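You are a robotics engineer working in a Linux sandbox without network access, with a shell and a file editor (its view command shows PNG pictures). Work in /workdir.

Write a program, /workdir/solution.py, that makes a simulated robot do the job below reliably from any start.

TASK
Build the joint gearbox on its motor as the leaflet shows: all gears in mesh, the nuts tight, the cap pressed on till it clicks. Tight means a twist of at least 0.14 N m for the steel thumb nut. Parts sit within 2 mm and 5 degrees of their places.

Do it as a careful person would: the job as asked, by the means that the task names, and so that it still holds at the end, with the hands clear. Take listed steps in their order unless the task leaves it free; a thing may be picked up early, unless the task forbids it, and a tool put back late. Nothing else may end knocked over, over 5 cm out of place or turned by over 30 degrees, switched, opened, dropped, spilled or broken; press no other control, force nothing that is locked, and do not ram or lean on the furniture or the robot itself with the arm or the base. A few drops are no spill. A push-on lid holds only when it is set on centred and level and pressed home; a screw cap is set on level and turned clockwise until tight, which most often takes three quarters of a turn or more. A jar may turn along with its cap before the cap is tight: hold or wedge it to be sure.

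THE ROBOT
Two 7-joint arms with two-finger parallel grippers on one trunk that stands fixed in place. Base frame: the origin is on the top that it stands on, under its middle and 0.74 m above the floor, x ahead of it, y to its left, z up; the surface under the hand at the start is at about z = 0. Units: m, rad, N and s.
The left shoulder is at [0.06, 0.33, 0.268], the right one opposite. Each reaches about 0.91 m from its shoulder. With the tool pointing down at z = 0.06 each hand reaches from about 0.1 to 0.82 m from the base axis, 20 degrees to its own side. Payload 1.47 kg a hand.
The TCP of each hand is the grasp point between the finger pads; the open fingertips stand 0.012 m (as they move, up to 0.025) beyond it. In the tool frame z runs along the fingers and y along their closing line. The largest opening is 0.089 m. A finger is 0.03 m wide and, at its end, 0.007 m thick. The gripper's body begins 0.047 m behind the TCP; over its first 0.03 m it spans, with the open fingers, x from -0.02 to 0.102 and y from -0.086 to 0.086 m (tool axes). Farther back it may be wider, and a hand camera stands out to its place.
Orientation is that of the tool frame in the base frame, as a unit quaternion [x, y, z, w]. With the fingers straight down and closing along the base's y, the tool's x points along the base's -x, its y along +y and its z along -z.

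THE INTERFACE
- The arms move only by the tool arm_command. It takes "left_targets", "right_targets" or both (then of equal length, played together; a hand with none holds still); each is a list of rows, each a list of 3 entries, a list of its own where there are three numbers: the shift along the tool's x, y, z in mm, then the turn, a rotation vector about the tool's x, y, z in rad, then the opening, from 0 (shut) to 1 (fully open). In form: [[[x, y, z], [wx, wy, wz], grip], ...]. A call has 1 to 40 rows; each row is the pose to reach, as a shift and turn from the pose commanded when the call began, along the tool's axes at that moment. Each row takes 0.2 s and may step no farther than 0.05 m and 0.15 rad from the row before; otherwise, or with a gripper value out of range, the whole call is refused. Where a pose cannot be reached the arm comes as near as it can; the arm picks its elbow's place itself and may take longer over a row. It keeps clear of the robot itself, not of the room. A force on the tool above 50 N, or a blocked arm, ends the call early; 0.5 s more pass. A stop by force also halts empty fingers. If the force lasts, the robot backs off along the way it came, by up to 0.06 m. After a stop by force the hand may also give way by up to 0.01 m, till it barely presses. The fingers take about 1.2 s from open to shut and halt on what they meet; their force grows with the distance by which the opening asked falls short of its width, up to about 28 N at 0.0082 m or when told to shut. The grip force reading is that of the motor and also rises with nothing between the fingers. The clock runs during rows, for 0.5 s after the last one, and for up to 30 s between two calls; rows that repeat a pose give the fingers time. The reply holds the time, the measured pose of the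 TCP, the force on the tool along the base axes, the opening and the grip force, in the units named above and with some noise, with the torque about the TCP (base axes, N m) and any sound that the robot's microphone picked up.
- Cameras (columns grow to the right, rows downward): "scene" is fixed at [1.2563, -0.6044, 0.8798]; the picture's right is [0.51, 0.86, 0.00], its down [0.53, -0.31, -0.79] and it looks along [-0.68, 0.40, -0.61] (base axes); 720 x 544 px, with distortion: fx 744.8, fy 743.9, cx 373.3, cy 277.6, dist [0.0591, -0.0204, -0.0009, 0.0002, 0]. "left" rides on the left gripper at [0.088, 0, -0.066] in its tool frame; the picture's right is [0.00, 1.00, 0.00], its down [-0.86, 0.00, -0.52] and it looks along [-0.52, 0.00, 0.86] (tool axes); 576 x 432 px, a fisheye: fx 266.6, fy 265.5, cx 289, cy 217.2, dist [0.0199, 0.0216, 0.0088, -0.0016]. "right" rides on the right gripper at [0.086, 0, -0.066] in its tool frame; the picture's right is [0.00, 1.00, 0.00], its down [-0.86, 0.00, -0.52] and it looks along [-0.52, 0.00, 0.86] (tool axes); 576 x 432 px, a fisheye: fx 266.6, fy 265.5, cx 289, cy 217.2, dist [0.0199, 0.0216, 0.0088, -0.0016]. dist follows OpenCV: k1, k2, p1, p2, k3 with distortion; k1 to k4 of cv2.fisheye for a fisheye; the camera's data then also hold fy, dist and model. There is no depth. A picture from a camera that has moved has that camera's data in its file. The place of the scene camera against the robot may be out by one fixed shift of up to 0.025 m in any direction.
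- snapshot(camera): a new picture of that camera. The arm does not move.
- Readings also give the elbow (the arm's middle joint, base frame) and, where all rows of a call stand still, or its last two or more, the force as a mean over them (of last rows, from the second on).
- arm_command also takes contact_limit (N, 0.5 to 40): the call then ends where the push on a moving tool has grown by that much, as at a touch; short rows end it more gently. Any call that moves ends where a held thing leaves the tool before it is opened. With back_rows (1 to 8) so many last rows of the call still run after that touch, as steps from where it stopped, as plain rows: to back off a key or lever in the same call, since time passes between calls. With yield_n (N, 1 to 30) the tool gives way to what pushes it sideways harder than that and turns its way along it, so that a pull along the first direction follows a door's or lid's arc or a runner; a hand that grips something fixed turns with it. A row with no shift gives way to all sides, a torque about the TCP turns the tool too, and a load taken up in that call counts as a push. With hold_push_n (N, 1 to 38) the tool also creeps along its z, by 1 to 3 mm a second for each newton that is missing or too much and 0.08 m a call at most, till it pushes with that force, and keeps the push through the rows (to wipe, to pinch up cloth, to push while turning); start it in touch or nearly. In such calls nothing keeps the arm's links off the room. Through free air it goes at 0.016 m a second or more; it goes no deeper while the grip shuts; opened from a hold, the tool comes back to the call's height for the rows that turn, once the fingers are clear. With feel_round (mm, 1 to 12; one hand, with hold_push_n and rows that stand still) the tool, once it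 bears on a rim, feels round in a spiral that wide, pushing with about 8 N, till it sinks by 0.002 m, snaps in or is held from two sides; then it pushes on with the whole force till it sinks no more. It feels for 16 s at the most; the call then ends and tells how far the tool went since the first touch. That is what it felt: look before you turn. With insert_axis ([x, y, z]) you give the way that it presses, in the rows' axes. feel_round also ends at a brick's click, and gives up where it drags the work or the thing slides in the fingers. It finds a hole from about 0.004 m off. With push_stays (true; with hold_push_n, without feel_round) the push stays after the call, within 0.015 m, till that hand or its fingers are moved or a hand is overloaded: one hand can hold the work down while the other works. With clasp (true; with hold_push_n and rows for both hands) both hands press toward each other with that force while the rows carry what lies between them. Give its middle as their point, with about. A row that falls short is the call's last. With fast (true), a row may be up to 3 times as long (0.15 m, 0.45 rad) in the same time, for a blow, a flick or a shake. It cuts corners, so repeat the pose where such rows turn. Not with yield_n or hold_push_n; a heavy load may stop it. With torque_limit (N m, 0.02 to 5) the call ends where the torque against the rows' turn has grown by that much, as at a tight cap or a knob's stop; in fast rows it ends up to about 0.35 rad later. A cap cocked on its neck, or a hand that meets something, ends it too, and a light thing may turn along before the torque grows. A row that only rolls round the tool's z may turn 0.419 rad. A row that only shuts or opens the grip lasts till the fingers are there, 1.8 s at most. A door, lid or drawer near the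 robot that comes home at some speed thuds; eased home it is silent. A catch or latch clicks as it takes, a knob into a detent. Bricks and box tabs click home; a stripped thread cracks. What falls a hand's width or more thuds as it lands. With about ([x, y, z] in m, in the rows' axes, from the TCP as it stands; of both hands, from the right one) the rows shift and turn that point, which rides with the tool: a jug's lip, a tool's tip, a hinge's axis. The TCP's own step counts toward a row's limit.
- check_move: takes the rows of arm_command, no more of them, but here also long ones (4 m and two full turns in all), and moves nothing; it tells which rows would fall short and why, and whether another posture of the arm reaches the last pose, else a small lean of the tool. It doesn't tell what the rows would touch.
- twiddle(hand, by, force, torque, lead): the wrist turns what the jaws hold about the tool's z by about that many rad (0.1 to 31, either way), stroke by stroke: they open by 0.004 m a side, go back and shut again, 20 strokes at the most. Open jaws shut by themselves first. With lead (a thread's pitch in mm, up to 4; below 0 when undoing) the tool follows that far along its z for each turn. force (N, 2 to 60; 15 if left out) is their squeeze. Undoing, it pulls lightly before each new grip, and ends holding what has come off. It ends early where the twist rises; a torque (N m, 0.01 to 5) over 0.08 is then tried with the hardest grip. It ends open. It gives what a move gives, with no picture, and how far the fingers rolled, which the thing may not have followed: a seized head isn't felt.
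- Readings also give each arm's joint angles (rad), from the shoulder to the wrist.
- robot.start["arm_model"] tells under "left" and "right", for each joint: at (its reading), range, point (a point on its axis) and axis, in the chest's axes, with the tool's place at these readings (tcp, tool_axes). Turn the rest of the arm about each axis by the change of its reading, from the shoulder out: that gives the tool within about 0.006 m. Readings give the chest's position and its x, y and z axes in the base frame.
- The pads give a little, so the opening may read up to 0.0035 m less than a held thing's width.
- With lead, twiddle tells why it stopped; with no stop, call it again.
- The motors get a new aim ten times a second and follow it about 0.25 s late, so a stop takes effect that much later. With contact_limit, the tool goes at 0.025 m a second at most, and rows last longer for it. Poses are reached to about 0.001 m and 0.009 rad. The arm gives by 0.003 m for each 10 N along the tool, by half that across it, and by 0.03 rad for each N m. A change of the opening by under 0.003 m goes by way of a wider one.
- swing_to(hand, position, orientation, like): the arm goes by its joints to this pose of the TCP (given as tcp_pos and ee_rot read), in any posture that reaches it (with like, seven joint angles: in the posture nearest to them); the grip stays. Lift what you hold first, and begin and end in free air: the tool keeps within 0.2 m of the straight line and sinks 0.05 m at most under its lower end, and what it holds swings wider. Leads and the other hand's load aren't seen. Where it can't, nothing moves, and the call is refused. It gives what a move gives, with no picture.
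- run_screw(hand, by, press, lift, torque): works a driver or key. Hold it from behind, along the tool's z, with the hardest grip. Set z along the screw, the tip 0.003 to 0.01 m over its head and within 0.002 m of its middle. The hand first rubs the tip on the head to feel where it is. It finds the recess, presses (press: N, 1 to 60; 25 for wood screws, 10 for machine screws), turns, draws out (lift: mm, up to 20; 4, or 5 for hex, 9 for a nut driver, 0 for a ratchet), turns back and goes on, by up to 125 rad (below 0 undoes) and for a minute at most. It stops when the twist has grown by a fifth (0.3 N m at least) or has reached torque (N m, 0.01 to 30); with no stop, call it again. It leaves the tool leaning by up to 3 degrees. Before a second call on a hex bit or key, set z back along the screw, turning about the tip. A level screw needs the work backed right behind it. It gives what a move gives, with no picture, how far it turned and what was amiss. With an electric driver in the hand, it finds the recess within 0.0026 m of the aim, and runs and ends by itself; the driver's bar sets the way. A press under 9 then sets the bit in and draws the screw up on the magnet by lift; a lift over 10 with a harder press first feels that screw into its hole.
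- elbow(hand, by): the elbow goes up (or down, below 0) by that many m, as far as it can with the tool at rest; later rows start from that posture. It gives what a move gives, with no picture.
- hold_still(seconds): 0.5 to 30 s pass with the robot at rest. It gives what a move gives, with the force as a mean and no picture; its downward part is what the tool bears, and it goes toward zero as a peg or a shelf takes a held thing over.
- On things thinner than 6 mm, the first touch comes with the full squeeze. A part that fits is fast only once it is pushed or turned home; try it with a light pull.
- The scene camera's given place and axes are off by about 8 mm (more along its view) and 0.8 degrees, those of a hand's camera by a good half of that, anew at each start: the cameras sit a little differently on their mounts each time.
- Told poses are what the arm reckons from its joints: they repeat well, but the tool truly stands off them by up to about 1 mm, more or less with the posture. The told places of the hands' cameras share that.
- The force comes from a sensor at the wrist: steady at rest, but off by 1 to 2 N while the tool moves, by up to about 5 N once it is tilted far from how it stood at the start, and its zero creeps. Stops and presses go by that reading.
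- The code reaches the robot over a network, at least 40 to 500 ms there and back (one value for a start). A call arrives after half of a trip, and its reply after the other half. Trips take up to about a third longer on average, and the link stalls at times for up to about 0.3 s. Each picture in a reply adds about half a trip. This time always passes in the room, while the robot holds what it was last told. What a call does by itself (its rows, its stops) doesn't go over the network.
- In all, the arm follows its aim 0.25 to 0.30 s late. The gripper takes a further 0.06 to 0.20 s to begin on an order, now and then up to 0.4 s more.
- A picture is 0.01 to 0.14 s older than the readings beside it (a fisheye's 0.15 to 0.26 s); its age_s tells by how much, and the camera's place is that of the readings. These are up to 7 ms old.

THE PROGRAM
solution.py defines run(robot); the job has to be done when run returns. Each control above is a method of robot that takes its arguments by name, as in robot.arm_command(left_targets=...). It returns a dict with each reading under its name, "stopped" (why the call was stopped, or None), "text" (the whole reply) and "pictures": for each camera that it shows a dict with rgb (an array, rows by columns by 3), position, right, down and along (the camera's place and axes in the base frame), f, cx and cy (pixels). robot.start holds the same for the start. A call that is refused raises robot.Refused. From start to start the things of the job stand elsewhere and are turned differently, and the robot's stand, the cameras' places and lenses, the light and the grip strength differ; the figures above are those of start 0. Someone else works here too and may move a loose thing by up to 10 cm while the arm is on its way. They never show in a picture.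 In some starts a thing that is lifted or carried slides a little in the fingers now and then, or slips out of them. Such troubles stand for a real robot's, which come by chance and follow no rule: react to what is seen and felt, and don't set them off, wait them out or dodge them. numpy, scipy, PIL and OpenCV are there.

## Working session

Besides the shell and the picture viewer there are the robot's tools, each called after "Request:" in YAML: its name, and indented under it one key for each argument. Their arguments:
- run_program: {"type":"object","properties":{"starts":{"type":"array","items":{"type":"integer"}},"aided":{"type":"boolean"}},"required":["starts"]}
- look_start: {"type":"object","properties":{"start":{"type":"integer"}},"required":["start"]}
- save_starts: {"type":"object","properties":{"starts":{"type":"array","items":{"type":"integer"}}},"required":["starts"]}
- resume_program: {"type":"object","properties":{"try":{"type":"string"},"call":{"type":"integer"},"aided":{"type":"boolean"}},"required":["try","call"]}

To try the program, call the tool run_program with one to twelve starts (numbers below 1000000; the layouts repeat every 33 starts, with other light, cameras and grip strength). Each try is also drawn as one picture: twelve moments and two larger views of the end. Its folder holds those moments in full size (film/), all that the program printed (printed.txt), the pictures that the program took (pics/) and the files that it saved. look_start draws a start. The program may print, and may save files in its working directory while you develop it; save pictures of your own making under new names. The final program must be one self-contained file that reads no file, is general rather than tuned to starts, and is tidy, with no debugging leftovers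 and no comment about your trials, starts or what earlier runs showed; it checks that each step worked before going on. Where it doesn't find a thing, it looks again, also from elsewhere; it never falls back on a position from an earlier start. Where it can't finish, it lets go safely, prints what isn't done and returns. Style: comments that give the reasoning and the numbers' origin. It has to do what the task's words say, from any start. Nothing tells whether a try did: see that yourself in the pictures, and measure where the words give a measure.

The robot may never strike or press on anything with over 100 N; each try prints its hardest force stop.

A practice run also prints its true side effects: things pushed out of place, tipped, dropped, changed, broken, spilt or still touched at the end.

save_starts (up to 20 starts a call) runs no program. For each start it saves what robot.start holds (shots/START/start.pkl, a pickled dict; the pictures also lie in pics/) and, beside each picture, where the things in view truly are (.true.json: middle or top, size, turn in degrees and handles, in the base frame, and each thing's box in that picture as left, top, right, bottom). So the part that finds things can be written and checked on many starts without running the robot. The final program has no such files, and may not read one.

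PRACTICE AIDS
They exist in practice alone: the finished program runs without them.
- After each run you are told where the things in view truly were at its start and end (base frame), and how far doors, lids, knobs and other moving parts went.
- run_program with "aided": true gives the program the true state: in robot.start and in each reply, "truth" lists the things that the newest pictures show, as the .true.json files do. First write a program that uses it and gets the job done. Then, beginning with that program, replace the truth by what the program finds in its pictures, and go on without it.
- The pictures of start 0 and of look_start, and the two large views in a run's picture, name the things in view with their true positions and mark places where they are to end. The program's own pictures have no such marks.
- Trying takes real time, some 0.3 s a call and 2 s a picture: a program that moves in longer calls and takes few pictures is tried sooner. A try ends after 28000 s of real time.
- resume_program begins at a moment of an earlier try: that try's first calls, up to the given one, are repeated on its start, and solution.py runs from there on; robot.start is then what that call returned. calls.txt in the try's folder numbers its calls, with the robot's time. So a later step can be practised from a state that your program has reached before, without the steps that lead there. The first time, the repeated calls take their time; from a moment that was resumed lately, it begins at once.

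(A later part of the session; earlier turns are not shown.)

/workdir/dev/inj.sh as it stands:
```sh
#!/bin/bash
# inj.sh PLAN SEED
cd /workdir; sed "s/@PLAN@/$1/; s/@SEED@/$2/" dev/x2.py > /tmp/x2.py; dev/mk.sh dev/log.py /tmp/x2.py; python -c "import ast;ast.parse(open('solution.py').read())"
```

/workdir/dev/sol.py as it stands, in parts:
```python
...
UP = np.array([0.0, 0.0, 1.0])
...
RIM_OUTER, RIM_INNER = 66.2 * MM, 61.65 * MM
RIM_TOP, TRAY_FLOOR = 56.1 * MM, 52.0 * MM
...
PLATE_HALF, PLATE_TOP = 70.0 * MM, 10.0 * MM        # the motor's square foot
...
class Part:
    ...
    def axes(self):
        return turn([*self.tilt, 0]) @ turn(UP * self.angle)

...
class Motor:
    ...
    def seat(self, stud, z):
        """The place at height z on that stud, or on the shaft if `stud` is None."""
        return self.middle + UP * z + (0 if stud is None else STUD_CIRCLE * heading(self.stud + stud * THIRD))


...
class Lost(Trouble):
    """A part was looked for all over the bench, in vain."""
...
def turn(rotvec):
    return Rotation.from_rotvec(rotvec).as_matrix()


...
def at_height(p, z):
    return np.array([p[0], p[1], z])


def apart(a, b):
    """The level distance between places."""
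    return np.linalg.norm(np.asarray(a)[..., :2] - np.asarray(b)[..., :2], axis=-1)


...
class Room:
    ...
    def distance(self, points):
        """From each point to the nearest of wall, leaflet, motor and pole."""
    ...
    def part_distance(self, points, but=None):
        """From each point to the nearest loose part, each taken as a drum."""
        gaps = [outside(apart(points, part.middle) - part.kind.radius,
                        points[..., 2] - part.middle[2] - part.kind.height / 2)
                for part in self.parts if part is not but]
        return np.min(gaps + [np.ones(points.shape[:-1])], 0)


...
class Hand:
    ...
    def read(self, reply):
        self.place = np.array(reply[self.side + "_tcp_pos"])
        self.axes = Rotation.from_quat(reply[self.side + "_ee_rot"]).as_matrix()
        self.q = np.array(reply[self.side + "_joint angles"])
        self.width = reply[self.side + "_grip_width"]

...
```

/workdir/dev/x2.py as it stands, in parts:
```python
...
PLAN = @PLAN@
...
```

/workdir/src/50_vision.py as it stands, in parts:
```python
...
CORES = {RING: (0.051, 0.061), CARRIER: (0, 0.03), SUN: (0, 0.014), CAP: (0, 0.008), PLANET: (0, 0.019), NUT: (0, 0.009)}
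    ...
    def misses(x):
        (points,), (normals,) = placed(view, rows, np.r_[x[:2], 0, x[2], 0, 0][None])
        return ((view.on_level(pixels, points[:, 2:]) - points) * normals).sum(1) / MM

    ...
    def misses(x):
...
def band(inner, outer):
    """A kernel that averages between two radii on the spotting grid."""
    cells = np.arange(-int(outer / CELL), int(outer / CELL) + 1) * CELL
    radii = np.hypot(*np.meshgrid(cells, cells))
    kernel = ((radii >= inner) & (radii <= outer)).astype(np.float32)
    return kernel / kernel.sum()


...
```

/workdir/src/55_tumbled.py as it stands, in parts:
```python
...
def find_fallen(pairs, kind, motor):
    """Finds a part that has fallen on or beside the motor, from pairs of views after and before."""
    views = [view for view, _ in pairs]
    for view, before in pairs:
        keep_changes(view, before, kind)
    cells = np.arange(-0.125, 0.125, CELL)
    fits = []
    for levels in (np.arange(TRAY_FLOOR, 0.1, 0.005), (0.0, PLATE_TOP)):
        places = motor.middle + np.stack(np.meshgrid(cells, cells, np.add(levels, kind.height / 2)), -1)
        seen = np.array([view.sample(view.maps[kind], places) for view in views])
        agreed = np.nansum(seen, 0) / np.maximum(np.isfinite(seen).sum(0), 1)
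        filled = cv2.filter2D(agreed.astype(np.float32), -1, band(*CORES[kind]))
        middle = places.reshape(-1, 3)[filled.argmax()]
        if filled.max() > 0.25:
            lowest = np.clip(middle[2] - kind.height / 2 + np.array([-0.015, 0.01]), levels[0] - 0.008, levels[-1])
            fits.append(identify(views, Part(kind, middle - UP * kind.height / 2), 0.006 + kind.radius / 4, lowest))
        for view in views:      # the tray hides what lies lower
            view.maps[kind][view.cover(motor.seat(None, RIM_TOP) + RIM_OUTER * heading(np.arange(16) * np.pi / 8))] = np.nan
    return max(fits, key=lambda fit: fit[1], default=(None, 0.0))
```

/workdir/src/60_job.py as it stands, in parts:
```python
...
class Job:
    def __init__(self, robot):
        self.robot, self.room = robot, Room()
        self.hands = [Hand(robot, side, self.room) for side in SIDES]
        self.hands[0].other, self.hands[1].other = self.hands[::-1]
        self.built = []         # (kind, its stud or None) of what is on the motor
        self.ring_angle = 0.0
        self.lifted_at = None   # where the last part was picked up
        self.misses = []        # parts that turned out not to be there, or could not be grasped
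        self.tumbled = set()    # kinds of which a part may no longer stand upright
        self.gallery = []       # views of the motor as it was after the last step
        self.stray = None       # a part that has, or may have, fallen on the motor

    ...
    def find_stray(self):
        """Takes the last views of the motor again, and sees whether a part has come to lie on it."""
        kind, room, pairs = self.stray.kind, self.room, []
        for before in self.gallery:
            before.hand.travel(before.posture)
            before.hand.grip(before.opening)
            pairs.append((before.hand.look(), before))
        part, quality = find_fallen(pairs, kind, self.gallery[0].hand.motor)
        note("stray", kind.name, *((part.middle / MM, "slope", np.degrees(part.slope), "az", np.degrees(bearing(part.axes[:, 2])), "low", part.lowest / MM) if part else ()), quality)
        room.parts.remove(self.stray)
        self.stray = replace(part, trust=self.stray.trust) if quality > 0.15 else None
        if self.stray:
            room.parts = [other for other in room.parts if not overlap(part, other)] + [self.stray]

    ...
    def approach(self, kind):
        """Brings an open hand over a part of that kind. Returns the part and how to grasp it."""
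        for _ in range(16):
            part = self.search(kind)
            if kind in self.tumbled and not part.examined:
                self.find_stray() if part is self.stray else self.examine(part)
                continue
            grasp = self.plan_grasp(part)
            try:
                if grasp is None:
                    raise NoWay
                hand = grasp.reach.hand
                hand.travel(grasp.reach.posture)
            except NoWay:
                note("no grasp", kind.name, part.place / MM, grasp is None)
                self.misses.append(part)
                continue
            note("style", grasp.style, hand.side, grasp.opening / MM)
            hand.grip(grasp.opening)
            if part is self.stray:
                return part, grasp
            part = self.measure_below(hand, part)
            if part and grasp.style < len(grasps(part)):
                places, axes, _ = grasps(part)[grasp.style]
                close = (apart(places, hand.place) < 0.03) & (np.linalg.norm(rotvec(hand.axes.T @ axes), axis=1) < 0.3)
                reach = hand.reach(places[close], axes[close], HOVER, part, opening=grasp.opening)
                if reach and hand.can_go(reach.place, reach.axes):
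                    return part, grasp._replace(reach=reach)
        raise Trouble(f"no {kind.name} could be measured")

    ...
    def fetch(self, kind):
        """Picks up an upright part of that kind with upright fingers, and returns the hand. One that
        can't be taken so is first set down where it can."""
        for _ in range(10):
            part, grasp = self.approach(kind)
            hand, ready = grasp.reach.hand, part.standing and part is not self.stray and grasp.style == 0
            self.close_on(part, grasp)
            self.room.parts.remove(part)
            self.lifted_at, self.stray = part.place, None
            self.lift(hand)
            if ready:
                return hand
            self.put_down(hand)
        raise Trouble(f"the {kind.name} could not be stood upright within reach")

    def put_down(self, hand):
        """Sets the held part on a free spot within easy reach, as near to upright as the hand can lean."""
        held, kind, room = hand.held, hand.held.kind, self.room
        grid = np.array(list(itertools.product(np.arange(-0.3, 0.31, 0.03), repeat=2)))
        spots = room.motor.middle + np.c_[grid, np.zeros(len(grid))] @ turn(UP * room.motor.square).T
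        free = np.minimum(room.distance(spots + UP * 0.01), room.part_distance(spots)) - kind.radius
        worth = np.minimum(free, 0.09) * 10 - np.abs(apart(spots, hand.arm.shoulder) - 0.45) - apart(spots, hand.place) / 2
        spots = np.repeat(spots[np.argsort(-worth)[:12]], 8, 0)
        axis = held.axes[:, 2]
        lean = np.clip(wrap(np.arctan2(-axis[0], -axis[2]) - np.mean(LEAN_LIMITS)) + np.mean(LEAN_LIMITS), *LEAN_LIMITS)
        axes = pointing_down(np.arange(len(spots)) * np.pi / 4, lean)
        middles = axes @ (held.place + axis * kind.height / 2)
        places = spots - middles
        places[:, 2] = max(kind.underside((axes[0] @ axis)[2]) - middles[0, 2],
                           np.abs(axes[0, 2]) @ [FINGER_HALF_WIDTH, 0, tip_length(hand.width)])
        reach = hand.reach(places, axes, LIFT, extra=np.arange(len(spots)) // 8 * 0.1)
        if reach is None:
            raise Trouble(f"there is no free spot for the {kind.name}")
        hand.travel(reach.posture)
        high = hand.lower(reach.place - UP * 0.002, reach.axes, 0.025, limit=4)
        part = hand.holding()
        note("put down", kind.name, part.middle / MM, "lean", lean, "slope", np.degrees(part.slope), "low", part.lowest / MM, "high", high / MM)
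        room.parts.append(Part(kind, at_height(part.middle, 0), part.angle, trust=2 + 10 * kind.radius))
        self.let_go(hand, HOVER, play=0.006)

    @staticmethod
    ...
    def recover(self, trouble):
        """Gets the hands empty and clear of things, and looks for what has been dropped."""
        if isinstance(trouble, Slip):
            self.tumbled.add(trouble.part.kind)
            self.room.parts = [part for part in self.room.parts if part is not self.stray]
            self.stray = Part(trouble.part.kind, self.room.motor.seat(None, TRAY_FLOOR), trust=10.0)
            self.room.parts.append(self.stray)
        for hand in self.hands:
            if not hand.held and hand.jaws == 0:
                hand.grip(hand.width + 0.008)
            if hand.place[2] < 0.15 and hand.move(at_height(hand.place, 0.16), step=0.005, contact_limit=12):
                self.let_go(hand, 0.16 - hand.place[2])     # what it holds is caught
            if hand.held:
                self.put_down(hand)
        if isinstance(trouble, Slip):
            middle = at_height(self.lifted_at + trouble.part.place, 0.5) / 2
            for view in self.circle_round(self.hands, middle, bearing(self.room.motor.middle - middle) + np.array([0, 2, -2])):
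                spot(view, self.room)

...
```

```bash
cd /workdir; grep -E "END" runs/025_*/notes.txt; grep -E "INJECT|TRUTH|examined|stray|put down|TROUBLE|style [0-9]|TILTED|no grasp|gone|END" runs/025_start3/notes.txt | cut -c1-150 | sed -n 28,130p
```

```text
runs/025_start0/notes.txt:t2026 END built 9 real 2784 s pics 174
runs/025_start1/notes.txt:t2013 END built 10 real 2813 s pics 183
runs/025_start3/notes.txt:t4929 END built 10 real 5699 s pics 538
runs/025_start9/notes.txt:t2210 END built 10 real 3032 s pics 217
t998 style 1 left 31.80
t1022 put down sun gear [489.1 420.5  11.3] lean -0.34 slope 0.16 low -0.25 high 1.79
t1028 style 0 left 31.80
t1081 style 0 left 78.70
t1134 style 0 right 35.00
t1160 INJECT topple thumb nut [ 69.1 149.1  46.2]
t1160    TRUTH  [([55.0, -87.0, 7.0], 0), ([67.0, 152.0, 7.0], 0)] motor [280.  119.8   0. ]
t1160 TROUBLE the thumb nut slipped out of the fingers
t1207 stray thumb nut [158.4 176.2 105.5] slope 26.58 az -172.64 low 96.91 0.03
t1236 examined 4 thumb nut [ 66.8 152.5   5.5] slope 0.19 az 171.30 low -0.99 0.70
t1241 style 1 right 35.00
t1262 put down thumb nut [ 99.8 118.5   6.7] lean -0.35 slope 0.23 low 0.18 high 2.19
t1285 examined 4 thumb nut [100.5 118.1   5.8] slope 0.41 az -47.90 low -0.71 0.85
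t1289 style 0 right 35.00
t1530 examined 4 thumb nut [ 55.  -86.5   5.9] slope 1.34 az -2.33 low -0.75 0.78
t1539 style 0 left 35.00
t1571 INJECT topple thumb nut [190.1 -90.3  44.4]
t1571    TRUTH  [([208.0, -277.0, 7.0], 0), ([184.0, -89.0, 7.0], 0)] motor [280.  119.8   0. ]
t1571 TROUBLE the thumb nut slipped out of the fingers
t1615 stray thumb nut 0.00
t1634 examined 2 thumb nut [ 211.9 -271.3   13.9] slope 0.02 az -129.85 low 7.36 0.37
t1642 style 1 left 35.00
t1685 put down thumb nut [  71.4 -151.3   14.3] lean -0.35 slope 0.18 low 7.75 high 9.76
t1711 examined 4 thumb nut [  71.9 -151.2    6.1] slope 1.26 az 38.37 low -0.58 0.83
t1716 style 0 left 35.00
t1720 style 1 left 35.00
t1741 put down thumb nut [  70.7 -150.7    6.6] lean -0.35 slope 0.27 low 0.07 high 2.10
t1767 examined 4 thumb nut [  70.5 -150.6    5.8] slope 0.58 az -10.77 low -0.78 0.82
t1772 style 1 left 35.00
t1793 put down thumb nut [  70.8 -150.9    6.4] lean -0.35 slope 0.19 low -0.12 high 1.89
t1819 examined 4 thumb nut [  70.8 -151.1    5.8] slope 2.91 az 26.96 low -1.00 0.83
t1823 style 0 left 35.00
t1828 style 1 left 35.00
t1849 put down thumb nut [  71.  -151.1    6.6] lean -0.35 slope 0.28 low 0.07 high 2.10
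t1875 examined 4 thumb nut [  71.3 -150.7    5.8] slope 0.19 az 73.48 low -0.68 0.83
t1880 style 1 left 35.00
t1902 put down thumb nut [  70.6 -151.2    6.8] lean -0.35 slope 0.73 low 0.23 high 2.26
t1928 examined 4 thumb nut [  70.9 -151.2    6.1] slope 1.26 az 65.01 low -0.56 0.81
t1932 style 0 left 35.00
t1937 style 1 left 35.00
t1958 put down thumb nut [  71.3 -151.1    6.4] lean -0.35 slope 0.09 low -0.11 high 1.90
t1984 examined 4 thumb nut [  71.6 -151.     5.9] slope 0.13 az -12.98 low -0.65 0.82
t1988 style 1 left 35.00
t2010 put down thumb nut [  70.7 -151.3    6.3] lean -0.36 slope 0.24 low -0.23 high 1.77
t2036 examined 4 thumb nut [  70.9 -151.5    6.1] slope 1.32 az 65.50 low -0.59 0.82
t2040 style 0 left 35.00
t2046 style 1 left 35.00
t2066 put down thumb nut [  70.6 -151.2    6.5] lean -0.35 slope 0.19 low -0.02 high 2.00
t2092 examined 4 thumb nut [  70.9 -151.1    5.8] slope 1.88 az 84.93 low -0.94 0.81
t2097 style 0 left 35.00
t2102 style 1 left 35.00
t2123 put down thumb nut [  71.4 -150.8    6.4] lean -0.35 slope 0.19 low -0.12 high 1.86
t2149 examined 4 thumb nut [  71.3 -150.8    6.2] slope 1.27 az 20.85 low -0.42 0.82
t2154 style 0 left 35.00
t2159 style 1 left 35.00
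t2180 put down thumb nut [  70.8 -151.2    6.4] lean -0.35 slope 0.04 low -0.11 high 1.90
t2183 TROUBLE the thumb nut could not be stood upright within reach
t2208 examined 4 thumb nut [  71.  -151.4    6.1] slope 0.60 az 59.66 low -0.48 0.82
t2213 style 0 left 35.00
t2218 style 1 left 35.00
t2234 TROUBLE the thumb nut slipped out of the fingers
t2285 stray thumb nut 0.00
t2309 examined 4 thumb nut [184.  -89.1   6.1] slope 0.58 az -160.80 low -0.48 0.66
t2313 style 0 right 35.00
t2328 TROUBLE the thumb nut slipped out of the fingers
t2374 stray thumb nut 0.00
t2400 examined 4 thumb nut [  70.9 -150.6    5.9] slope 1.39 az 169.45 low -0.77 0.66
t2405 style 1 left 35.00
t2426 put down thumb nut [  70.4 -150.9    6.1] lean -0.35 slope 0.06 low -0.41 high 1.60
t2451 examined 4 thumb nut [  70.6 -150.6    6.1] slope 1.56 az -44.61 low -0.56 0.82
t2456 style 1 left 35.00
t2477 put down thumb nut [  71.1 -150.7    6.4] lean -0.36 slope 0.06 low -0.11 high 1.89
t2504 examined 4 thumb nut [  71.2 -150.7    5.9] slope 1.39 az -16.90 low -0.75 0.81
t2508 style 1 left 35.00
t2529 put down thumb nut [  71.4 -151.3    6.7] lean -0.35 slope 0.28 low 0.17 high 2.20
t2556 examined 4 thumb nut [  71.7 -151.2    5.8] slope 0.55 az 110.66 low -0.79 0.82
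t2560 style 0 left 35.00
t2565 style 1 left 35.00
t2586 put down thumb nut [  70.7 -151.1    6.7] lean -0.36 slope 0.31 low 0.17 high 2.19
t2612 examined 4 thumb nut [  71.  -151.4    5.7] slope 1.59 az 25.75 low -0.98 0.81
t2617 style 0 left 35.00
t2622 style 1 left 35.00
t2643 put down thumb nut [  70.7 -151.5    6.3] lean -0.34 slope 0.60 low -0.26 high 1.78
t2668 examined 4 thumb nut [  71.2 -151.6    5.8] slope 0.15 az -27.26 low -0.72 0.81
t2673 style 1 left 35.00
t2694 put down thumb nut [  70.9 -150.7    6.6] lean -0.34 slope 0.07 low 0.09 high 2.08
t2720 examined 4 thumb nut [  70.8 -150.9    5.9] slope 2.36 az 10.35 low -0.87 0.82
t2724 style 0 left 35.00
t2729 style 1 left 35.00
t2750 put down thumb nut [  70.2 -151.3    6.5] lean -0.35 slope 0.27 low -0.03 high 1.98
t2777 examined 4 thumb nut [  70.5 -151.4    5.8] slope 1.69 az 40.88 low -0.91 0.81
t2781 style 0 left 35.00
t2786 style 1 left 35.00
t2807 put down thumb nut [  70.9 -151.     6.6] lean -0.35 slope 0.07 low 0.09 high 2.09
t2833 examined 4 thumb nut [  70.9 -150.9    6.2] slope 0.10 az 140.33 low -0.36 0.82
t2838 style 1 left 35.00
t2860 put down thumb nut [  70.4 -151.4    6.6] lean -0.35 slope 0.30 low 0.07 high 2.09
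t2885 examined 4 thumb nut [  70.4 -150.9    5.9] slope 0.48 az 149.43 low -0.60 0.81
t2890 style 1 left 35.00
t2911 put down thumb nut [  70.8 -151.5    6.3] lean -0.35 slope 0.04 low -0.21 high 1.79
t2915 TROUBLE the thumb nut could not be stood upright within reach
t2937 examined 4 thumb nut [  71.  -151.4    5.8] slope 0.45 az -64.76 low -0.70 0.82
t2942 style 1 left 35.00
```

```bash
cd /workdir; python - <<'EOF'
p='src/60_job.py'; s=open(p).read()
old=s[s.index("    def put_down(self, hand):"):s.index("        axis = held.axes[:, 2]\n")]
new='''    def free_spots(self, hand):
        """Spots on the table for what a hand holds, the best first: with room round them, in easy reach,
        ahead of the robot's own columns, near by, and not where a part has been set down before."""
        room, steps = self.room, np.arange(-0.3, 0.31, 0.03)
        spots = room.motor.middle + np.array(list(itertools.product(steps, steps, [0]))) @ turn(UP * room.motor.square).T
        free = np.minimum(room.distance(spots + UP * 0.01), room.part_distance(spots)) - hand.held.kind.radius
        cost = (10 * np.maximum(0.09 - free, 0) + np.abs(apart(spots, hand.arm.shoulder) - 0.45)
                + 5 * np.maximum(0.22 - spots[:, 0], 0) + apart(spots, hand.place) / 2
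                + sum(0.2 * (apart(spots, spot) < 0.05) for spot in self.used_spots))
        return spots[np.argsort(cost)[:12]]

    def put_down(self, hand):
        """Sets the held part on the table, as near to upright as the hand can lean."""
        held, kind, room = hand.held, hand.held.kind, self.room
        spots = np.repeat(self.free_spots(hand), 8, 0)
'''
s=s.replace(old,new)
s=s.replace('''        room.parts.append(Part(kind, at_height(part.middle, 0), part.angle, trust=2 + 10 * kind.radius))
''','''        room.parts.append(Part(kind, at_height(part.middle, 0), part.angle, trust=2 + 10 * kind.radius))
        self.used_spots.append(part.middle)
''')
s=s.replace('''        self.misses = []   ''','''        self.used_spots = []    # where parts have been set down
        self.misses = []   ''')
s=s.replace('''            if part is self.stray:
                return part, grasp
''','''            if part is self.stray:
                self.misses.append(part)    # should it turn out not to be there, other sightings come up
                return part, grasp
''')
s=s.replace("self.room.motor.seat(None, TRAY_FLOOR), trust=10.0)","self.room.motor.seat(None, TRAY_FLOOR), trust=2.5 + 10 * trouble.part.kind.radius)")
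s=s.replace('''            self.room.parts.remove(part)
            self.lifted_at, self.stray = part.place, None
''','''            self.room.parts = [other for other in self.room.parts if other not in (part, self.stray)]
            self.lifted_at, self.stray = part.place, None
''')
s=s.replace('''        room.parts.remove(self.stray)
        self.stray = replace''','''        room.parts.remove(self.stray)
        self.stray = replace''')
open(p,'w').write(s)
p='src/55_tumbled.py'; s=open(p).read()
s=s.replace('''    for levels in (np.arange(TRAY_FLOOR, 0.1, 0.005), (0.0, PLATE_TOP)):''','''    for levels, farthest in ((np.arange(TRAY_FLOOR, 0.1, 0.005), RIM_OUTER), ((0.0, PLATE_TOP), np.inf)):''')
s=s.replace('''        filled = cv2.filter2D(agreed.astype(np.float32), -1, band(*CORES[kind]))
''','''        filled = cv2.filter2D(agreed.astype(np.float32), -1, band(*CORES[kind])) * (apart(places, motor.middle) < farthest)
''')
open(p,'w').write(s)
EOF
grep -n "room.parts = \[part for part in room.parts if part.kind is not kind" -A2 src/50_vision.py
cat >> dev/x2.py <<'EOF'
class Abort(Exception): pass
_rec = Job.recover
def rec(self, trouble):
    n = STATE.setdefault("n", {}); n[len(self.built)] = n.get(len(self.built), 0) + 1
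    if n[len(self.built)] > 5: raise Lost("dev abort")
    _rec(self, trouble)
Job.recover = rec
_inst = Job.install
def inst(self, kind):
    if kind.name.split()[0] == PLAN.get("stop"): raise Lost("dev stop")
    _inst(self, kind)
Job.install = inst
EOF
dev/inj.sh "dict(ring=['','motor'],planet=['','motor'],sun=['','motor'],carrier=['motor'],stop='thumb')" 0
```

```text
259:        room.parts = [part for part in room.parts if part.kind is not kind
260-                      or filled[..., 1].flat[apart(table, part.middle).argmin()] > 0.2]
261-        while score.max() > 0.45:
```

Request:
run_program:
  starts: [0,2,5,7,10,12,14,21]
  aided: true

```text
start 0: the program ran to its end; ended at 1339 s after 758 calls; force stops 0; side effects: none; picture: runs/026_start0/film.png
truly, at the start (base frame, m): ring gear middle [0.192, 0.06, 0.009], turned 19.0 degrees; planet gear middle [0.207, -0.22, 0.012], turned -96.0 degrees; planet gear middle [0.275, -0.174, 0.012], turned 0.0 degrees; planet gear middle [0.5, -0.108, 0.012], turned -27.0 degrees; sun gear middle [0.376, -0.124, 0.012], turned -125.0 degrees; carrier plate middle [0.594, 0.153, 0.017], turned 5.0 degrees; steel thumb nut middle [0.739, -0.086, 0.007], turned 159.0 degrees; steel thumb nut middle [0.682, -0.043, 0.007], turned -137.0 degrees; steel thumb nut middle [0.612, -0.093, 0.007], turned 81.0 degrees; shaft cap middle [0.574, -0.02, 0.011], turned -105.0 degrees; joint motor middle [0.43, 0.03, 0.047], turned 0.0 degrees; gearbox leaflet middle [0.432, 0.339, 0.133], turned -5.0 degrees; round wooden block middle [0.595, 0.146, 0.007], turned -97.0 degrees
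truly, at the end (base frame, m): ring gear middle [0.43, 0.03, 0.061], turned -163.0 degrees; planet gear middle [0.401, 0.013, 0.064], turned -67.0 degrees; planet gear middle [0.459, 0.013, 0.064], turned -161.0 degrees; planet gear middle [0.43, 0.064, 0.064], turned 100.0 degrees; sun gear middle [0.43, 0.03, 0.064], turned -105.0 degrees; carrier plate middle [0.43, 0.037, 0.079], turned -1.0 degrees; steel thumb nut middle [0.739, -0.086, 0.007], turned 159.0 degrees; steel thumb nut middle [0.682, -0.043, 0.007], turned -137.0 degrees; steel thumb nut middle [0.612, -0.093, 0.007], turned 81.0 degrees; shaft cap middle [0.574, -0.02, 0.011], turned -105.0 degrees; joint motor middle [0.43, 0.03, 0.047], turned 0.0 degrees; round wooden block middle [0.595, 0.146, 0.007], turned -97.0 degrees; gearbox leaflet middle [0.432, 0.339, 0.133], turned -5.0 degrees
Trying again: the planet gear slipped out of the fingers
Trying again: the planet gear slipped out of the fingers
Trying again: the fingers met something beside the planet gear
Trying again: the planet gear slipped out of the fingers
Trying again: the carrier plate slipped out of the fingers
Stopped, as dev stop. Not fitted: thumb nut, thumb nut, thumb nut, shaft cap.

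start 2: the program ran to its end; ended at 1243 s after 659 calls; force stops 0; side effects: none; picture: runs/026_start2/film.png
truly, at the start (base frame, m): ring gear middle [0.314, 0.032, 0.009], turned -88.0 degrees; planet gear middle [0.321, -0.094, 0.012], turned 77.0 degrees; planet gear middle [0.547, 0.17, 0.012], turned 149.0 degrees; planet gear middle [0.159, -0.144, 0.012], turned -163.0 degrees; sun gear middle [0.387, -0.252, 0.012], turned -102.0 degrees; carrier plate middle [0.761, -0.042, 0.017], turned 18.0 degrees; steel thumb nut middle [0.532, -0.168, 0.007], turned 165.0 degrees; steel thumb nut middle [0.589, -0.091, 0.007], turned -87.0 degrees; steel thumb nut middle [0.647, 0.122, 0.007], turned -171.0 degrees; shaft cap middle [0.881, 0.142, 0.011], turned -164.0 degrees; joint motor middle [0.53, 0.03, 0.047], turned 0.0 degrees; gearbox leaflet middle [0.624, 0.322, 0.133], turned 3.0 degrees; round wooden block middle [0.763, -0.048, 0.007], turned -84.0 degrees
truly, at the end (base frame, m): ring gear middle [0.53, 0.029, 0.061], turned 95.0 degrees; planet gear middle [0.559, 0.013, 0.064], turned -91.0 degrees; planet gear middle [0.53, 0.064, 0.064], turned -135.0 degrees; planet gear middle [0.501, 0.013, 0.064], turned -115.0 degrees; sun gear middle [0.535, -0.009, 0.067], turned -145.0 degrees; carrier plate middle [0.761, -0.042, 0.017], turned 18.0 degrees; steel thumb nut middle [0.532, -0.168, 0.007], turned 165.0 degrees; steel thumb nut middle [0.589, -0.091, 0.007], turned -87.0 degrees; steel thumb nut middle [0.647, 0.122, 0.007], turned -171.0 degrees; shaft cap middle [0.881, 0.142, 0.011], turned -164.0 degrees; round wooden block middle [0.763, -0.048, 0.007], turned -84.0 degrees; joint motor middle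 [0.53, 0.03, 0.047], turned 0.0 degrees
Trying again: what the fingers closed on was not as wide as a planet gear
Trying again: the planet gear slipped out of the fingers
Trying again: the planet gear slipped out of the fingers
Trying again: the planet gear slipped out of the fingers
Trying again: the planet gear slipped out of the fingers
Trying again: the planet gear slipped out of the fingers
Trying again: the sun gear slipped out of the fingers
Stopped, as no sun gear was found. Not fitted: sun gear, carrier plate, thumb nut, thumb nut, thumb nut, shaft cap.

start 5: the program ran to its end; ended at 563 s after 356 calls; force stops 0; side effects: none; picture: runs/026_start5/film.png
truly, at the start (base frame, m): ring gear middle [0.364, 0.43, 0.009], turned -22.0 degrees; planet gear middle [0.179, 0.282, 0.012], turned -138.0 degrees; planet gear middle [0.239, 0.432, 0.012], turned 122.0 degrees; planet gear middle [0.325, 0.556, 0.012], turned 7.0 degrees; sun gear middle [0.239, 0.543, 0.012], turned -115.0 degrees; carrier plate middle [0.434, 0.03, 0.017], turned -95.0 degrees; steel thumb nut middle [0.218, 0.1, 0.007], turned 3.0 degrees; steel thumb nut middle [0.236, 0.213, 0.007], turned 34.0 degrees; steel thumb nut middle [0.252, -0.066, 0.007], turned 101.0 degrees; shaft cap middle [0.335, 0.052, 0.011], turned 14.0 degrees; round wooden block middle [0.427, 0.03, 0.007], turned 163.0 degrees; joint motor middle [0.38, 0.22, 0.047], turned -90.0 degrees; gearbox leaflet middle [0.662, 0.11, 0.133], turned -76.0 degrees
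truly, at the end (base frame, m): ring gear middle [0.38, 0.22, 0.061], turned -46.0 degrees; planet gear middle [0.363, 0.249, 0.064], turned -154.0 degrees; planet gear middle [0.414, 0.22, 0.064], turned -34.0 degrees; planet gear middle [0.363, 0.191, 0.064], turned -10.0 degrees; sun gear middle [0.38, 0.22, 0.064], turned -138.0 degrees; carrier plate middle [0.387, 0.219, 0.079], turned -90.0 degrees; steel thumb nut middle [0.218, 0.1, 0.007], turned 3.0 degrees; steel thumb nut middle [0.236, 0.213, 0.007], turned 34.0 degrees; steel thumb nut middle [0.252, -0.066, 0.007], turned 101.0 degrees; shaft cap middle [0.335, 0.052, 0.011], turned 14.0 degrees; joint motor middle [0.38, 0.22, 0.047], turned -90.0 degrees; round wooden block middle [0.427, 0.03, 0.007], turned 164.0 degrees; gearbox leaflet middle [0.662, 0.11, 0.133], turned -76.0 degrees
Trying again: the fingers met something beside the ring gear
Trying again: the carrier plate slipped out of the fingers
Stopped, as dev stop. Not fitted: thumb nut, thumb nut, thumb nut, shaft cap.

start 7: the program ran to its end; ended at 1216 s after 682 calls; force stops 0; side effects: none; picture: runs/026_start7/film.png
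truly, at the start (base frame, m): ring gear middle [0.47, 0.314, 0.009], turned -113.0 degrees; planet gear middle [0.239, 0.287, 0.012], turned 151.0 degrees; planet gear middle [0.604, 0.431, 0.012], turned 123.0 degrees; planet gear middle [0.338, 0.264, 0.012], turned 88.0 degrees; sun gear middle [0.514, 0.192, 0.012], turned -67.0 degrees; carrier plate middle [0.262, -0.054, 0.017], turned -125.0 degrees; steel thumb nut middle [0.213, 0.153, 0.007], turned 157.0 degrees; steel thumb nut middle [0.049, 0.051, 0.007], turned 136.0 degrees; steel thumb nut middle [0.375, -0.071, 0.007], turned 97.0 degrees; shaft cap middle [0.156, -0.089, 0.011], turned 51.0 degrees; gearbox leaflet middle [0.583, -0.067, 0.133], turned -130.0 degrees; joint motor middle [0.354, 0.099, 0.047], turned -135.0 degrees; round wooden block middle [0.256, -0.05, 0.007], turned 133.0 degrees
truly, at the end (base frame, m): ring gear middle [0.354, 0.099, 0.061], turned -24.0 degrees; planet gear middle [0.52, 0.286, 0.012], turned -115.0 degrees; planet gear middle [0.378, 0.076, 0.064], turned 62.0 degrees; planet gear middle [0.362, 0.131, 0.064], turned 109.0 degrees; sun gear middle [0.514, 0.192, 0.012], turned -67.0 degrees; carrier plate middle [0.262, -0.054, 0.017], turned -125.0 degrees; steel thumb nut middle [0.213, 0.153, 0.007], turned 157.0 degrees; steel thumb nut middle [0.049, 0.051, 0.007], turned 136.0 degrees; steel thumb nut middle [0.375, -0.071, 0.007], turned 97.0 degrees; shaft cap middle [0.156, -0.089, 0.011], turned 51.0 degrees; joint motor middle [0.354, 0.099, 0.047], turned -135.0 degrees; gearbox leaflet middle [0.583, -0.067, 0.133], turned -130.0 degrees; round wooden block middle [0.256, -0.05, 0.007], turned 133.0 degrees
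Trying again: the planet gear slipped out of the fingers
Trying again: what the fingers closed on was not as wide as a planet gear
Trying again: the fingers met something beside the planet gear
Trying again: the fingers met something beside the planet gear
Trying again: the planet gear slipped out of the fingers
Trying again: the planet gear slipped out of the fingers
Trying again: the planet gear slipped out of the fingers
Stopped, as dev abort. Not fitted: planet gear, sun gear, carrier plate, thumb nut, thumb nut, thumb nut, shaft cap.
The hands are not clear, as dev abort.

start 10: the program ran to its end; ended at 1884 s after 984 calls; force stops 0; side effects: none; picture: runs/026_start10/film.png
truly, at the start (base frame, m): ring gear middle [0.829, -0.099, 0.009], turned -8.0 degrees; planet gear middle [0.493, 0.215, 0.012], turned -173.0 degrees; planet gear middle [0.548, 0.303, 0.012], turned -112.0 degrees; planet gear middle [0.51, -0.134, 0.012], turned -88.0 degrees; sun gear middle [0.695, -0.007, 0.012], turned 18.0 degrees; carrier plate middle [0.164, -0.092, 0.017], turned -180.0 degrees; steel thumb nut middle [0.6, 0.012, 0.007], turned 128.0 degrees; steel thumb nut middle [0.323, 0.126, 0.007], turned -148.0 degrees; steel thumb nut middle [0.381, 0.095, 0.007], turned 138.0 degrees; shaft cap middle [0.137, -0.026, 0.011], turned -14.0 degrees; gearbox leaflet middle [0.435, -0.332, 0.133], turned -171.0 degrees; joint motor middle [0.37, -0.03, 0.047], turned -180.0 degrees; round wooden block middle [0.164, -0.085, 0.007], turned 78.0 degrees
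truly, at the end (base frame, m): ring gear middle [0.37, -0.03, 0.061], turned 172.0 degrees; planet gear middle [0.341, -0.013, 0.064], turned -170.0 degrees; planet gear middle [0.399, -0.013, 0.064], turned -100.0 degrees; planet gear middle [0.37, -0.064, 0.064], turned 164.0 degrees; sun gear middle [0.37, -0.03, 0.064], turned 41.0 degrees; carrier plate middle [0.376, -0.026, 0.079], turned 121.0 degrees; steel thumb nut middle [0.6, 0.012, 0.007], turned 128.0 degrees; steel thumb nut middle [0.323, 0.126, 0.007], turned -148.0 degrees; steel thumb nut middle [0.381, 0.095, 0.007], turned 138.0 degrees; shaft cap middle [0.137, -0.026, 0.011], turned -14.0 degrees; joint motor middle [0.37, -0.03, 0.047], turned -180.0 degrees; gearbox leaflet middle [0.435, -0.332, 0.133], turned -171.0 degrees; round wooden block middle [0.164, -0.085, 0.007], turned 78.0 degrees
Trying again: the planet gear slipped out of the fingers
Trying again: the planet gear slipped out of the fingers
Trying again: the planet gear slipped out of the fingers
Trying again: the planet gear slipped out of the fingers
Trying again: the carrier plate slipped out of the fingers
Trying again: the carrier plate slipped out of the fingers
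Stopped, as dev stop. Not fitted: thumb nut, thumb nut, thumb nut, shaft cap.

start 12: the program ran to its end; ended at 670 s after 377 calls; force stops 0; side effects: none; picture: runs/026_start12/film.png
truly, at the start (base frame, m): ring gear middle [0.359, 0.118, 0.009], turned 161.0 degrees; planet gear middle [0.166, -0.191, 0.012], turned 6.0 degrees; planet gear middle [0.545, -0.109, 0.012], turned -55.0 degrees; planet gear middle [0.201, 0.094, 0.012], turned 21.0 degrees; sun gear middle [0.262, -0.17, 0.012], turned 89.0 degrees; carrier plate middle [0.751, 0.13, 0.017], turned -20.0 degrees; steel thumb nut middle [0.473, -0.166, 0.007], turned 0.0 degrees; steel thumb nut middle [0.443, -0.098, 0.007], turned -6.0 degrees; steel thumb nut middle [0.687, -0.092, 0.007], turned -76.0 degrees; shaft cap middle [0.648, -0.067, 0.011], turned 103.0 degrees; joint motor middle [0.53, 0.03, 0.047], turned 0.0 degrees; gearbox leaflet middle [0.586, 0.335, 0.133], turned 6.0 degrees; round wooden block middle [0.749, 0.124, 0.007], turned -122.0 degrees
truly, at the end (base frame, m): ring gear middle [0.53, 0.03, 0.061], turned -17.0 degrees; planet gear middle [0.501, 0.014, 0.064], turned 102.0 degrees; planet gear middle [0.53, 0.064, 0.064], turned 30.0 degrees; planet gear middle [0.416, 0.207, 0.015], turned 142.0 degrees; sun gear middle [0.262, -0.17, 0.012], turned 89.0 degrees; carrier plate middle [0.751, 0.13, 0.017], turned -20.0 degrees; steel thumb nut middle [0.473, -0.166, 0.007], turned 0.0 degrees; steel thumb nut middle [0.443, -0.098, 0.007], turned -6.0 degrees; steel thumb nut middle [0.687, -0.092, 0.007], turned -76.0 degrees; shaft cap middle [0.648, -0.067, 0.011], turned 103.0 degrees; joint motor middle [0.53,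 0.03, 0.047], turned 0.0 degrees; round wooden block middle [0.749, 0.124, 0.007], turned -122.0 degrees; gearbox leaflet middle [0.586, 0.335, 0.133], turned 6.0 degrees
Trying again: the planet gear slipped out of the fingers
Trying again: the planet gear slipped out of the fingers
Stopped, as no planet gear was found. Not fitted: planet gear, sun gear, carrier plate, thumb nut, thumb nut, thumb nut, shaft cap.

start 14: the program ran to its end; ended at 695 s after 401 calls; force stops 0; side effects: none; picture: runs/026_start14/film.png
truly, at the start (base frame, m): ring gear middle [0.321, 0.318, 0.009], turned 89.0 degrees; planet gear middle [0.437, 0.307, 0.012], turned 158.0 degrees; planet gear middle [0.296, 0.491, 0.012], turned 32.0 degrees; planet gear middle [0.256, 0.131, 0.012], turned 69.0 degrees; sun gear middle [0.149, 0.161, 0.012], turned 134.0 degrees; carrier plate middle [0.301, -0.037, 0.017], turned -97.0 degrees; steel thumb nut middle [0.417, 0.251, 0.007], turned 159.0 degrees; steel thumb nut middle [0.297, -0.163, 0.007], turned 97.0 degrees; steel thumb nut middle [0.19, 0.097, 0.007], turned -61.0 degrees; shaft cap middle [0.176, -0.158, 0.011], turned -88.0 degrees; joint motor middle [0.38, 0.12, 0.047], turned -90.0 degrees; gearbox leaflet middle [0.611, 0.238, 0.133], turned -94.0 degrees; round wooden block middle [0.294, -0.036, 0.007], turned 161.0 degrees
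truly, at the end (base frame, m): ring gear middle [0.38, 0.12, 0.061], turned -125.0 degrees; planet gear middle [0.414, 0.12, 0.064], turned 131.0 degrees; planet gear middle [0.363, 0.09, 0.064], turned -158.0 degrees; planet gear middle [0.354, 0.116, 0.074], turned -72.0 degrees; sun gear middle [0.149, 0.161, 0.012], turned 134.0 degrees; carrier plate middle [0.301, -0.037, 0.017], turned -97.0 degrees; steel thumb nut middle [0.417, 0.251, 0.007], turned 159.0 degrees; steel thumb nut middle [0.297, -0.163, 0.007], turned 97.0 degrees; steel thumb nut middle [0.19, 0.097, 0.007], turned -61.0 degrees; shaft cap middle [0.176, -0.158, 0.011], turned -88.0 degrees; gearbox leaflet middle [0.611, 0.238, 0.133], turned -94.0 degrees; joint motor middle [0.38, 0.12, 0.047], turned -90.0 degrees; round wooden block middle [0.294, -0.036, 0.007], turned 161.0 degrees
Trying again: the ring gear slipped out of the fingers
Trying again: the planet gear slipped out of the fingers
Trying again: the planet gear slipped out of the fingers
Stopped, as no planet gear was found. Not fitted: planet gear, sun gear, carrier plate, thumb nut, thumb nut, thumb nut, shaft cap.

start 21: the program ran to its end; ended at 838 s after 522 calls; force stops 0; side effects: none; picture: runs/026_start21/film.png
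truly, at the start (base frame, m): ring gear middle [0.666, 0.202, 0.009], turned -32.0 degrees; planet gear middle [0.57, -0.017, 0.012], turned -47.0 degrees; planet gear middle [0.792, 0.108, 0.012], turned -178.0 degrees; planet gear middle [0.394, -0.17, 0.012], turned 68.0 degrees; sun gear middle [0.642, -0.002, 0.012], turned 160.0 degrees; carrier plate middle [0.142, -0.128, 0.017], turned -161.0 degrees; steel thumb nut middle [0.439, 0.094, 0.007], turned -157.0 degrees; steel thumb nut middle [0.149, -0.03, 0.007], turned -137.0 degrees; steel thumb nut middle [0.502, 0.005, 0.007], turned -40.0 degrees; shaft cap middle [0.394, 0.13, 0.011], turned 47.0 degrees; gearbox leaflet middle [0.423, -0.333, 0.133], turned -176.0 degrees; joint motor middle [0.37, -0.03, 0.047], turned -180.0 degrees; round wooden block middle [0.14, -0.121, 0.007], turned 97.0 degrees
truly, at the end (base frame, m): ring gear middle [0.37, -0.029, 0.061], turned 49.0 degrees; planet gear middle [0.399, -0.013, 0.064], turned 35.0 degrees; planet gear middle [0.364, 0.007, 0.067], turned -10.0 degrees; planet gear middle [0.37, -0.063, 0.064], turned 82.0 degrees; sun gear middle [0.642, -0.002, 0.012], turned 160.0 degrees; carrier plate middle [0.142, -0.128, 0.017], turned -161.0 degrees; steel thumb nut middle [0.439, 0.094, 0.007], turned -157.0 degrees; steel thumb nut middle [0.149, -0.03, 0.007], turned -137.0 degrees; steel thumb nut middle [0.512, 0.008, 0.007], turned -27.0 degrees; shaft cap middle [0.394, 0.13, 0.011], turned 47.0 degrees; gearbox leaflet middle [0.423, -0.333, 0.133], turned -176.0 degrees; round wooden block middle [0.14, -0.121, 0.007], turned 97.0 degrees; joint motor middle [0.37, -0.03, 0.047], turned -180.0 degrees
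Trying again: the ring gear slipped out of the fingers
Trying again: the planet gear slipped out of the fingers
Trying again: the left hand stopped 2 mm short
Trying again: the planet gear slipped out of the fingers
Trying again: the planet gear slipped out of the fingers
Trying again: the planet gear slipped out of the fingers
Stopped, as no planet gear was found. Not fitted: planet gear, sun gear, carrier plate, thumb nut, thumb nut, thumb nut, shaft cap.
```

```bash
cd /workdir; for s in 0 2 5 7; do echo == $s; grep -E "INJECT|TRUTH|examined|stray|put down|TROUBLE|style [1-9]|TILTED|no grasp|gone|END|TAKE" runs/026_start$s/notes.txt | sed 's/planet gear/P/; s/slipped out of the fingers/slip/' | cut -c1-170 | head -48; done
```

```text
== 0
t165 INJECT motor P [470.9 -27.3 122.3]
t165    TRUTH  [([207.0, -220.0, 12.0], 0), ([275.0, -174.0, 12.0], 0), ([486.0, -71.0, 12.0], 180)] motor [430.9  29.2   0. ]
t165 TROUBLE the P slip
t170    TILTED 24 P [0.486, -0.071, 0.012] 180
t205 stray P [486.7 -69.4  11.7] slope 166.84 az 95.22 low -1.66 0.61
t236 put down P [ 489.7 -210.7   21. ] lean 0.63 slope 96.47 low 0.76 high 2.78
t280 examined 4 P [ 451.8 -205.7   11.1] slope 179.49 az 100.92 low -0.43 0.83
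t315 put down P [220.8 -29.8  22.4] lean 0.63 slope 84.24 low 1.08 high 3.06
t358 examined 4 P [197.1  -6.4  11. ] slope 180.32 az 80.47 low -0.56 0.88
t390 put down P [221.3  29.7  21.3] lean 0.63 slope 85.69 low 0.22 high 2.23
t414 examined 4 P [202.4  12.1  11.5] slope 176.75 az 10.28 low -0.54 0.78
t446 put down P [221.7  90.1  22.5] lean 0.63 slope 83.56 low 1.06 high 3.08
t474 examined 4 P [199.1  67.7  11. ] slope 176.71 az 91.57 low -0.99 0.74
t508 put down P [220.8 149.4  21.3] lean 0.63 slope 87.73 low 0.61 high 2.62
t520    TILTED 58 P [0.215, 0.19, 0.014] 133
t559 examined 4 P [214.7 190.2  14.7] slope 130.61 az -59.35 low -1.00 0.73
t592 put down P [221.6  90.4  21. ] lean 0.63 slope 35.70 low -0.17 high 1.89
t617 examined 4 P [225.9  85.2  11.3] slope 0.59 az -45.50 low -0.37 0.81
t685 examined 4 P [ 275.  -173.4   11.2] slope 0.13 az 146.96 low -0.30 0.75
t720 INJECT motor P [440.3  -2.6 121.7]
t720    TRUTH  [([207.0, -220.0, 12.0], 0), ([439.0, -1.0, 71.0], 29), ([430.0, 64.0, 64.0], 0)] motor [430.9  29.2   0. ]
t720 TROUBLE the P slip
t730    TILTED 83 P [0.439, -0.001, 0.071] 29
t766 stray P [439.3  -1.1  70.3] slope 25.70 az 110.48 low 51.14 0.81
t776 TROUBLE the fingers met something beside the P
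t784    TILTED 89 P [0.439, -0.001, 0.071] 28
t797 stray P [439.1  -1.1  70. ] slope 24.68 az 110.79 low 51.08 0.81
t825 put down P [ 490.4 -271.    11.2] lean 0.00 slope 0.24 low -0.38 high 1.56
t847 examined 4 P [ 490.  -271.3   11.3] slope 0.39 az -59.13 low -0.39 0.79
t928 examined 4 P [ 207.3 -220.8   10.7] slope 0.20 az -179.74 low -0.82 0.77
t959 INJECT motor P [379.4 -18.4 122.1]
t959    TRUTH  [([324.0, -78.0, 12.0], 0), ([459.0, 13.0, 64.0], 0), ([430.0, 64.0, 64.0], 0)] motor [430.9  29.2   0. ]
t959 TROUBLE the P slip
t995 stray P [323.7 -77.8  11.2] slope 0.38 az -115.81 low -0.44 0.72
t1017 put down P [ 429.6 -240.8   11.3] lean 0.00 slope 0.07 low -0.21 high 1.81
t1042 examined 4 P [ 430.3 -241.3   11.3] slope 0.18 az 119.19 low -0.30 0.79
t1184 INJECT motor carrier plate [452.1  44.3 122.4]
t1184    TRUTH  [([458.0, 59.0, 80.0], 24)] motor [430.9  29.2   0. ]
t1184 TROUBLE the carrier plate slip
t1192    TILTED 132 carrier plate [0.458, 0.059, 0.08] 24
t1228 stray carrier plate [459.1  53.1  80.6] slope 25.39 az 39.58 low 58.16 0.60
t1261 put down carrier plate [219.9 -90.6   2.8] lean -0.00 slope 0.15 low -0.36 high 1.56
t1283 examined 4 carrier plate [218.9 -90.4   2.3] slope 0.11 az -10.74 low -0.81 0.56
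t1339 END built 6 real 1389 s pics 148
== 2
t178 TROUBLE what the fingers closed on was not as wide as a P
t190 gone P
t211 TROUBLE the P slip
t252 stray P 0.00
t275 examined 4 P [284.  -15.9  11.6] slope 0.12 az 59.71 low 0.02 0.69
t306 INJECT motor P [439.3   9.  121.9]
t306    TRUTH  [([385.0, 15.0, 14.0], 133), ([547.0, 170.0, 12.0], 0), ([221.0, -132.0, 12.0], 0)] motor [530.5  29.5   0. ]
t306 TROUBLE the P slip
t311    TILTED 40 P [0.385, 0.015, 0.014] 133
t343 stray P 0.00
t365 examined 4 P [ 220.6 -132.7   11.6] slope 0.32 az 101.73 low -0.06 0.70
t447 examined 4 P [385.2  13.9  14.3] slope 132.55 az -32.02 low -0.99 0.69
t451 style 4 right 54.60
t470 TROUBLE the P slip
t515 stray P [407.8 -33.8  11.1] slope 0.52 az -53.12 low -0.56 0.76
t538 put down P [320.8 -31.8  11.3] lean 0.00 slope 0.12 low -0.25 high 1.76
t565 examined 4 P [321.4 -31.4  11.3] slope 0.36 az -173.57 low -0.38 0.84
t654 examined 4 P [547.8 169.4  11.5] slope 1.19 az -98.19 low -0.46 0.76
t684 INJECT motor P [533.9  79.5 121.9]
t684    TRUTH  [([560.0, 13.0, 64.0], 0), ([500.0, 143.0, 12.0], 180), ([501.0, 13.0, 64.0], 0)] motor [530.5  29.5   0. ]
t684 TROUBLE the P slip
t689    TILTED 83 P [0.5, 0.143, 0.012] 180
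t723 stray P [500.6 142.5  10.9] slope 176.42 az -74.98 low -1.20 0.83
t759 put down P [321.1  28.5  22.2] lean 0.63 slope 86.68 low 1.24 high 3.25
t786 examined 4 P [308.    5.2  11.4] slope 175.40 az 13.78 low -0.84 0.78
t820 put down P [259.8  58.1  22.5] lean 0.63 slope 82.58 low 0.88 high 2.87
t872 examined 4 P [226.9  60.8  11. ] slope 179.77 az -99.11 low -0.49 0.89
t903 TROUBLE the P slip
t954 stray P 0.00
t977 examined 4 P [258.9  86.6  11.2] slope 0.06 az 20.89 low -0.33 0.75
t1065 INJECT motor sun gear [518.8   7.9 121.7]
t1065    TRUTH  [([535.0, -9.0, 67.0], 116)] motor [530.5  29.5   0. ]
t1065 TROUBLE the sun gear slip
t1072    TILTED 121 sun gear [0.535, -0.009, 0.067] 116
t1105 stray sun gear [534.1  -8.2  65.9] slope 116.19 az -27.06 low 50.91 0.78
t1105 no grasp sun gear [524.9  -3.5  71. ] True
t1105 no grasp sun gear [524.9  -3.5  71. ] True
t1105 no grasp sun gear [524.9  -3.5  71. ] True
t1105 no grasp sun gear [524.9  -3.5  71. ] True
t1105 no grasp sun gear [524.9  -3.5  71. ] True
t1105 no grasp sun gear [524.9  -3.5  71. ] True
t1105 no grasp sun gear [524.9  -3.5  71. ] True
t1242 END built 4 real 1237 s pics 145
== 5
t80 TROUBLE the fingers met something beside the ring gear
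t89 gone ring gear
t142 style 1 left 32.60
t164 put down P [469.5 521.   11.4] lean -0.35 slope 0.06 low -0.12 high 1.88
t271 style 2 left 32.60
t299 put down P [499.2 430.4  13.4] lean -0.70 slope 0.34 low 1.73 high 3.79
t429 INJECT motor carrier plate [388.6 184.5 122. ]
t429    TRUTH  [([401.0, 178.0, 74.0], 10)] motor [379.6 219.6   0. ]
t429 TROUBLE the carrier plate slip
t437    TILTED 55 carrier plate [0.401, 0.178, 0.074] 10
t467 stray carrier plate [393.9 177.   74. ] slope 10.21 az -59.85 low 62.88 0.67
t494 put down carrier plate [438.9 430.    3.2] lean -0.00 slope 0.31 low -0.04 high 1.99
t517 examined 4 carrier plate [438.7 429.4   2.7] slope 0.24 az 159.08 low -0.51 0.60
t563 END built 6 real 655 s pics 71
== 7
t218 INJECT motor P [306.3 139.9 121.8]
t218    TRUTH  [([220.0, 318.0, 15.0], 133), ([604.0, 431.0, 12.0], 0), ([362.0, 131.0, 64.0], 0)] motor [353.2  98.8   0. ]
t218 TROUBLE the P slip
t223    TILTED 31 P [0.22, 0.318, 0.015] 133
t254 stray P 0.00
t274 examined 4 P [604.  430.7  11.4] slope 0.74 az -107.93 low -0.34 0.74
t344 examined 1 P [220.  316.4  15. ] slope 129.77 az -142.31 low -0.97 0.60
t350 style 8 right 54.60
t356 style 8 right 54.60
t366 TROUBLE what the fingers closed on was not as wide as a P
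t381 examined 1 P [221.6 321.8  15.4] slope 129.83 az -148.05 low -0.47 0.45
t386 style 8 right 54.60
t410 put down P [225.7 268.2  30.7] lean 0.63 slope 110.68 low 11.53 high 13.50
t422    TILTED 52 P [0.216, 0.269, 0.02] 90
t431    TILTED 53 P [0.263, 0.332, 0.012] 180
t461 examined 3 P [262.7 332.   11.5] slope 176.85 az -21.69 low -0.48 0.69
t483 TROUBLE the fingers met something beside the P
t521 examined 4 P [262.1 332.   11.6] slope 179.19 az 176.80 low -0.05 0.84
t555 put down P [246.1 332.4  22.6] lean 0.63 slope 85.51 low 1.46 high 3.43
t587 examined 3 P [226.9 355.9  11.7] slope 172.63 az 3.76 low -0.95 0.57
t624 put down P [310.3 353.8  22.5] lean 0.63 slope 81.39 low 0.68 high 2.70
t653 examined 4 P [289.4 377.4  11.7] slope 173.10 az -16.30 low -0.79 0.61
t675 TROUBLE the fingers met something beside the P
t706 examined 3 P [289.3 377.   11.9] slope 171.79 az -47.56 low -0.83 0.70
t734 TROUBLE the P slip
t779 stray P 0.00
t803 examined 4 P [345.4 413.8  11.4] slope 178.73 az -19.30 low -0.34 0.69
t836 put down P [500.8 375.   22.6] lean 0.63 slope 84.57 low 1.33 high 3.34
t860 examined 4 P [499.8 406.   11.3] slope 176.41 az -111.45 low -0.79 0.76
t890 put down P [458.5 418.   22.3] lean 0.63 slope 81.68 low 0.50 high 2.50
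t913 examined 4 P [437.2 440.2  11.4] slope 174.29 az -88.22 low -0.94 0.74
t943 put down P [416.2 459.5  22.9] lean 0.63 slope 79.08 low 0.74 high 2.74
t987 examined 4 P [383.1 472.2  14.5] slope 131.84 az 21.06 low -0.95 0.70
t1022 put down P [458.7 332.7  21.4] lean 0.63 slope 36.90 low -0.02 high 2.02
t1045 examined 4 P [463.6 332.2  11.9] slope 1.25 az 162.01 low -0.04 0.79
t1080 INJECT motor P [355.2 138.9 122.3]
t1080    TRUTH  [([537.0, 119.0, 21.0], 90), ([378.0, 76.0, 64.0], 0), ([362.0, 131.0, 64.0], 0)] motor [353.2  98.8   0. ]
t1080 TROUBLE the P slip
t1119 stray P 0.00
t1141 examined 4 P [538.9 117.9  20.3] slope 92.92 az -122.65 low 0.04 0.51
t1172 put down P [543.1 332.8  18.6] lean 0.59 slope 0.21 low 7.01 high 1.92
t1195 examined 4 P [542.8 332.8  11.7] slope 0.25 az -171.49 low 0.12 0.80
t1216 TROUBLE the P slip
t1216 END built 3 real 1284 s pics 131
```

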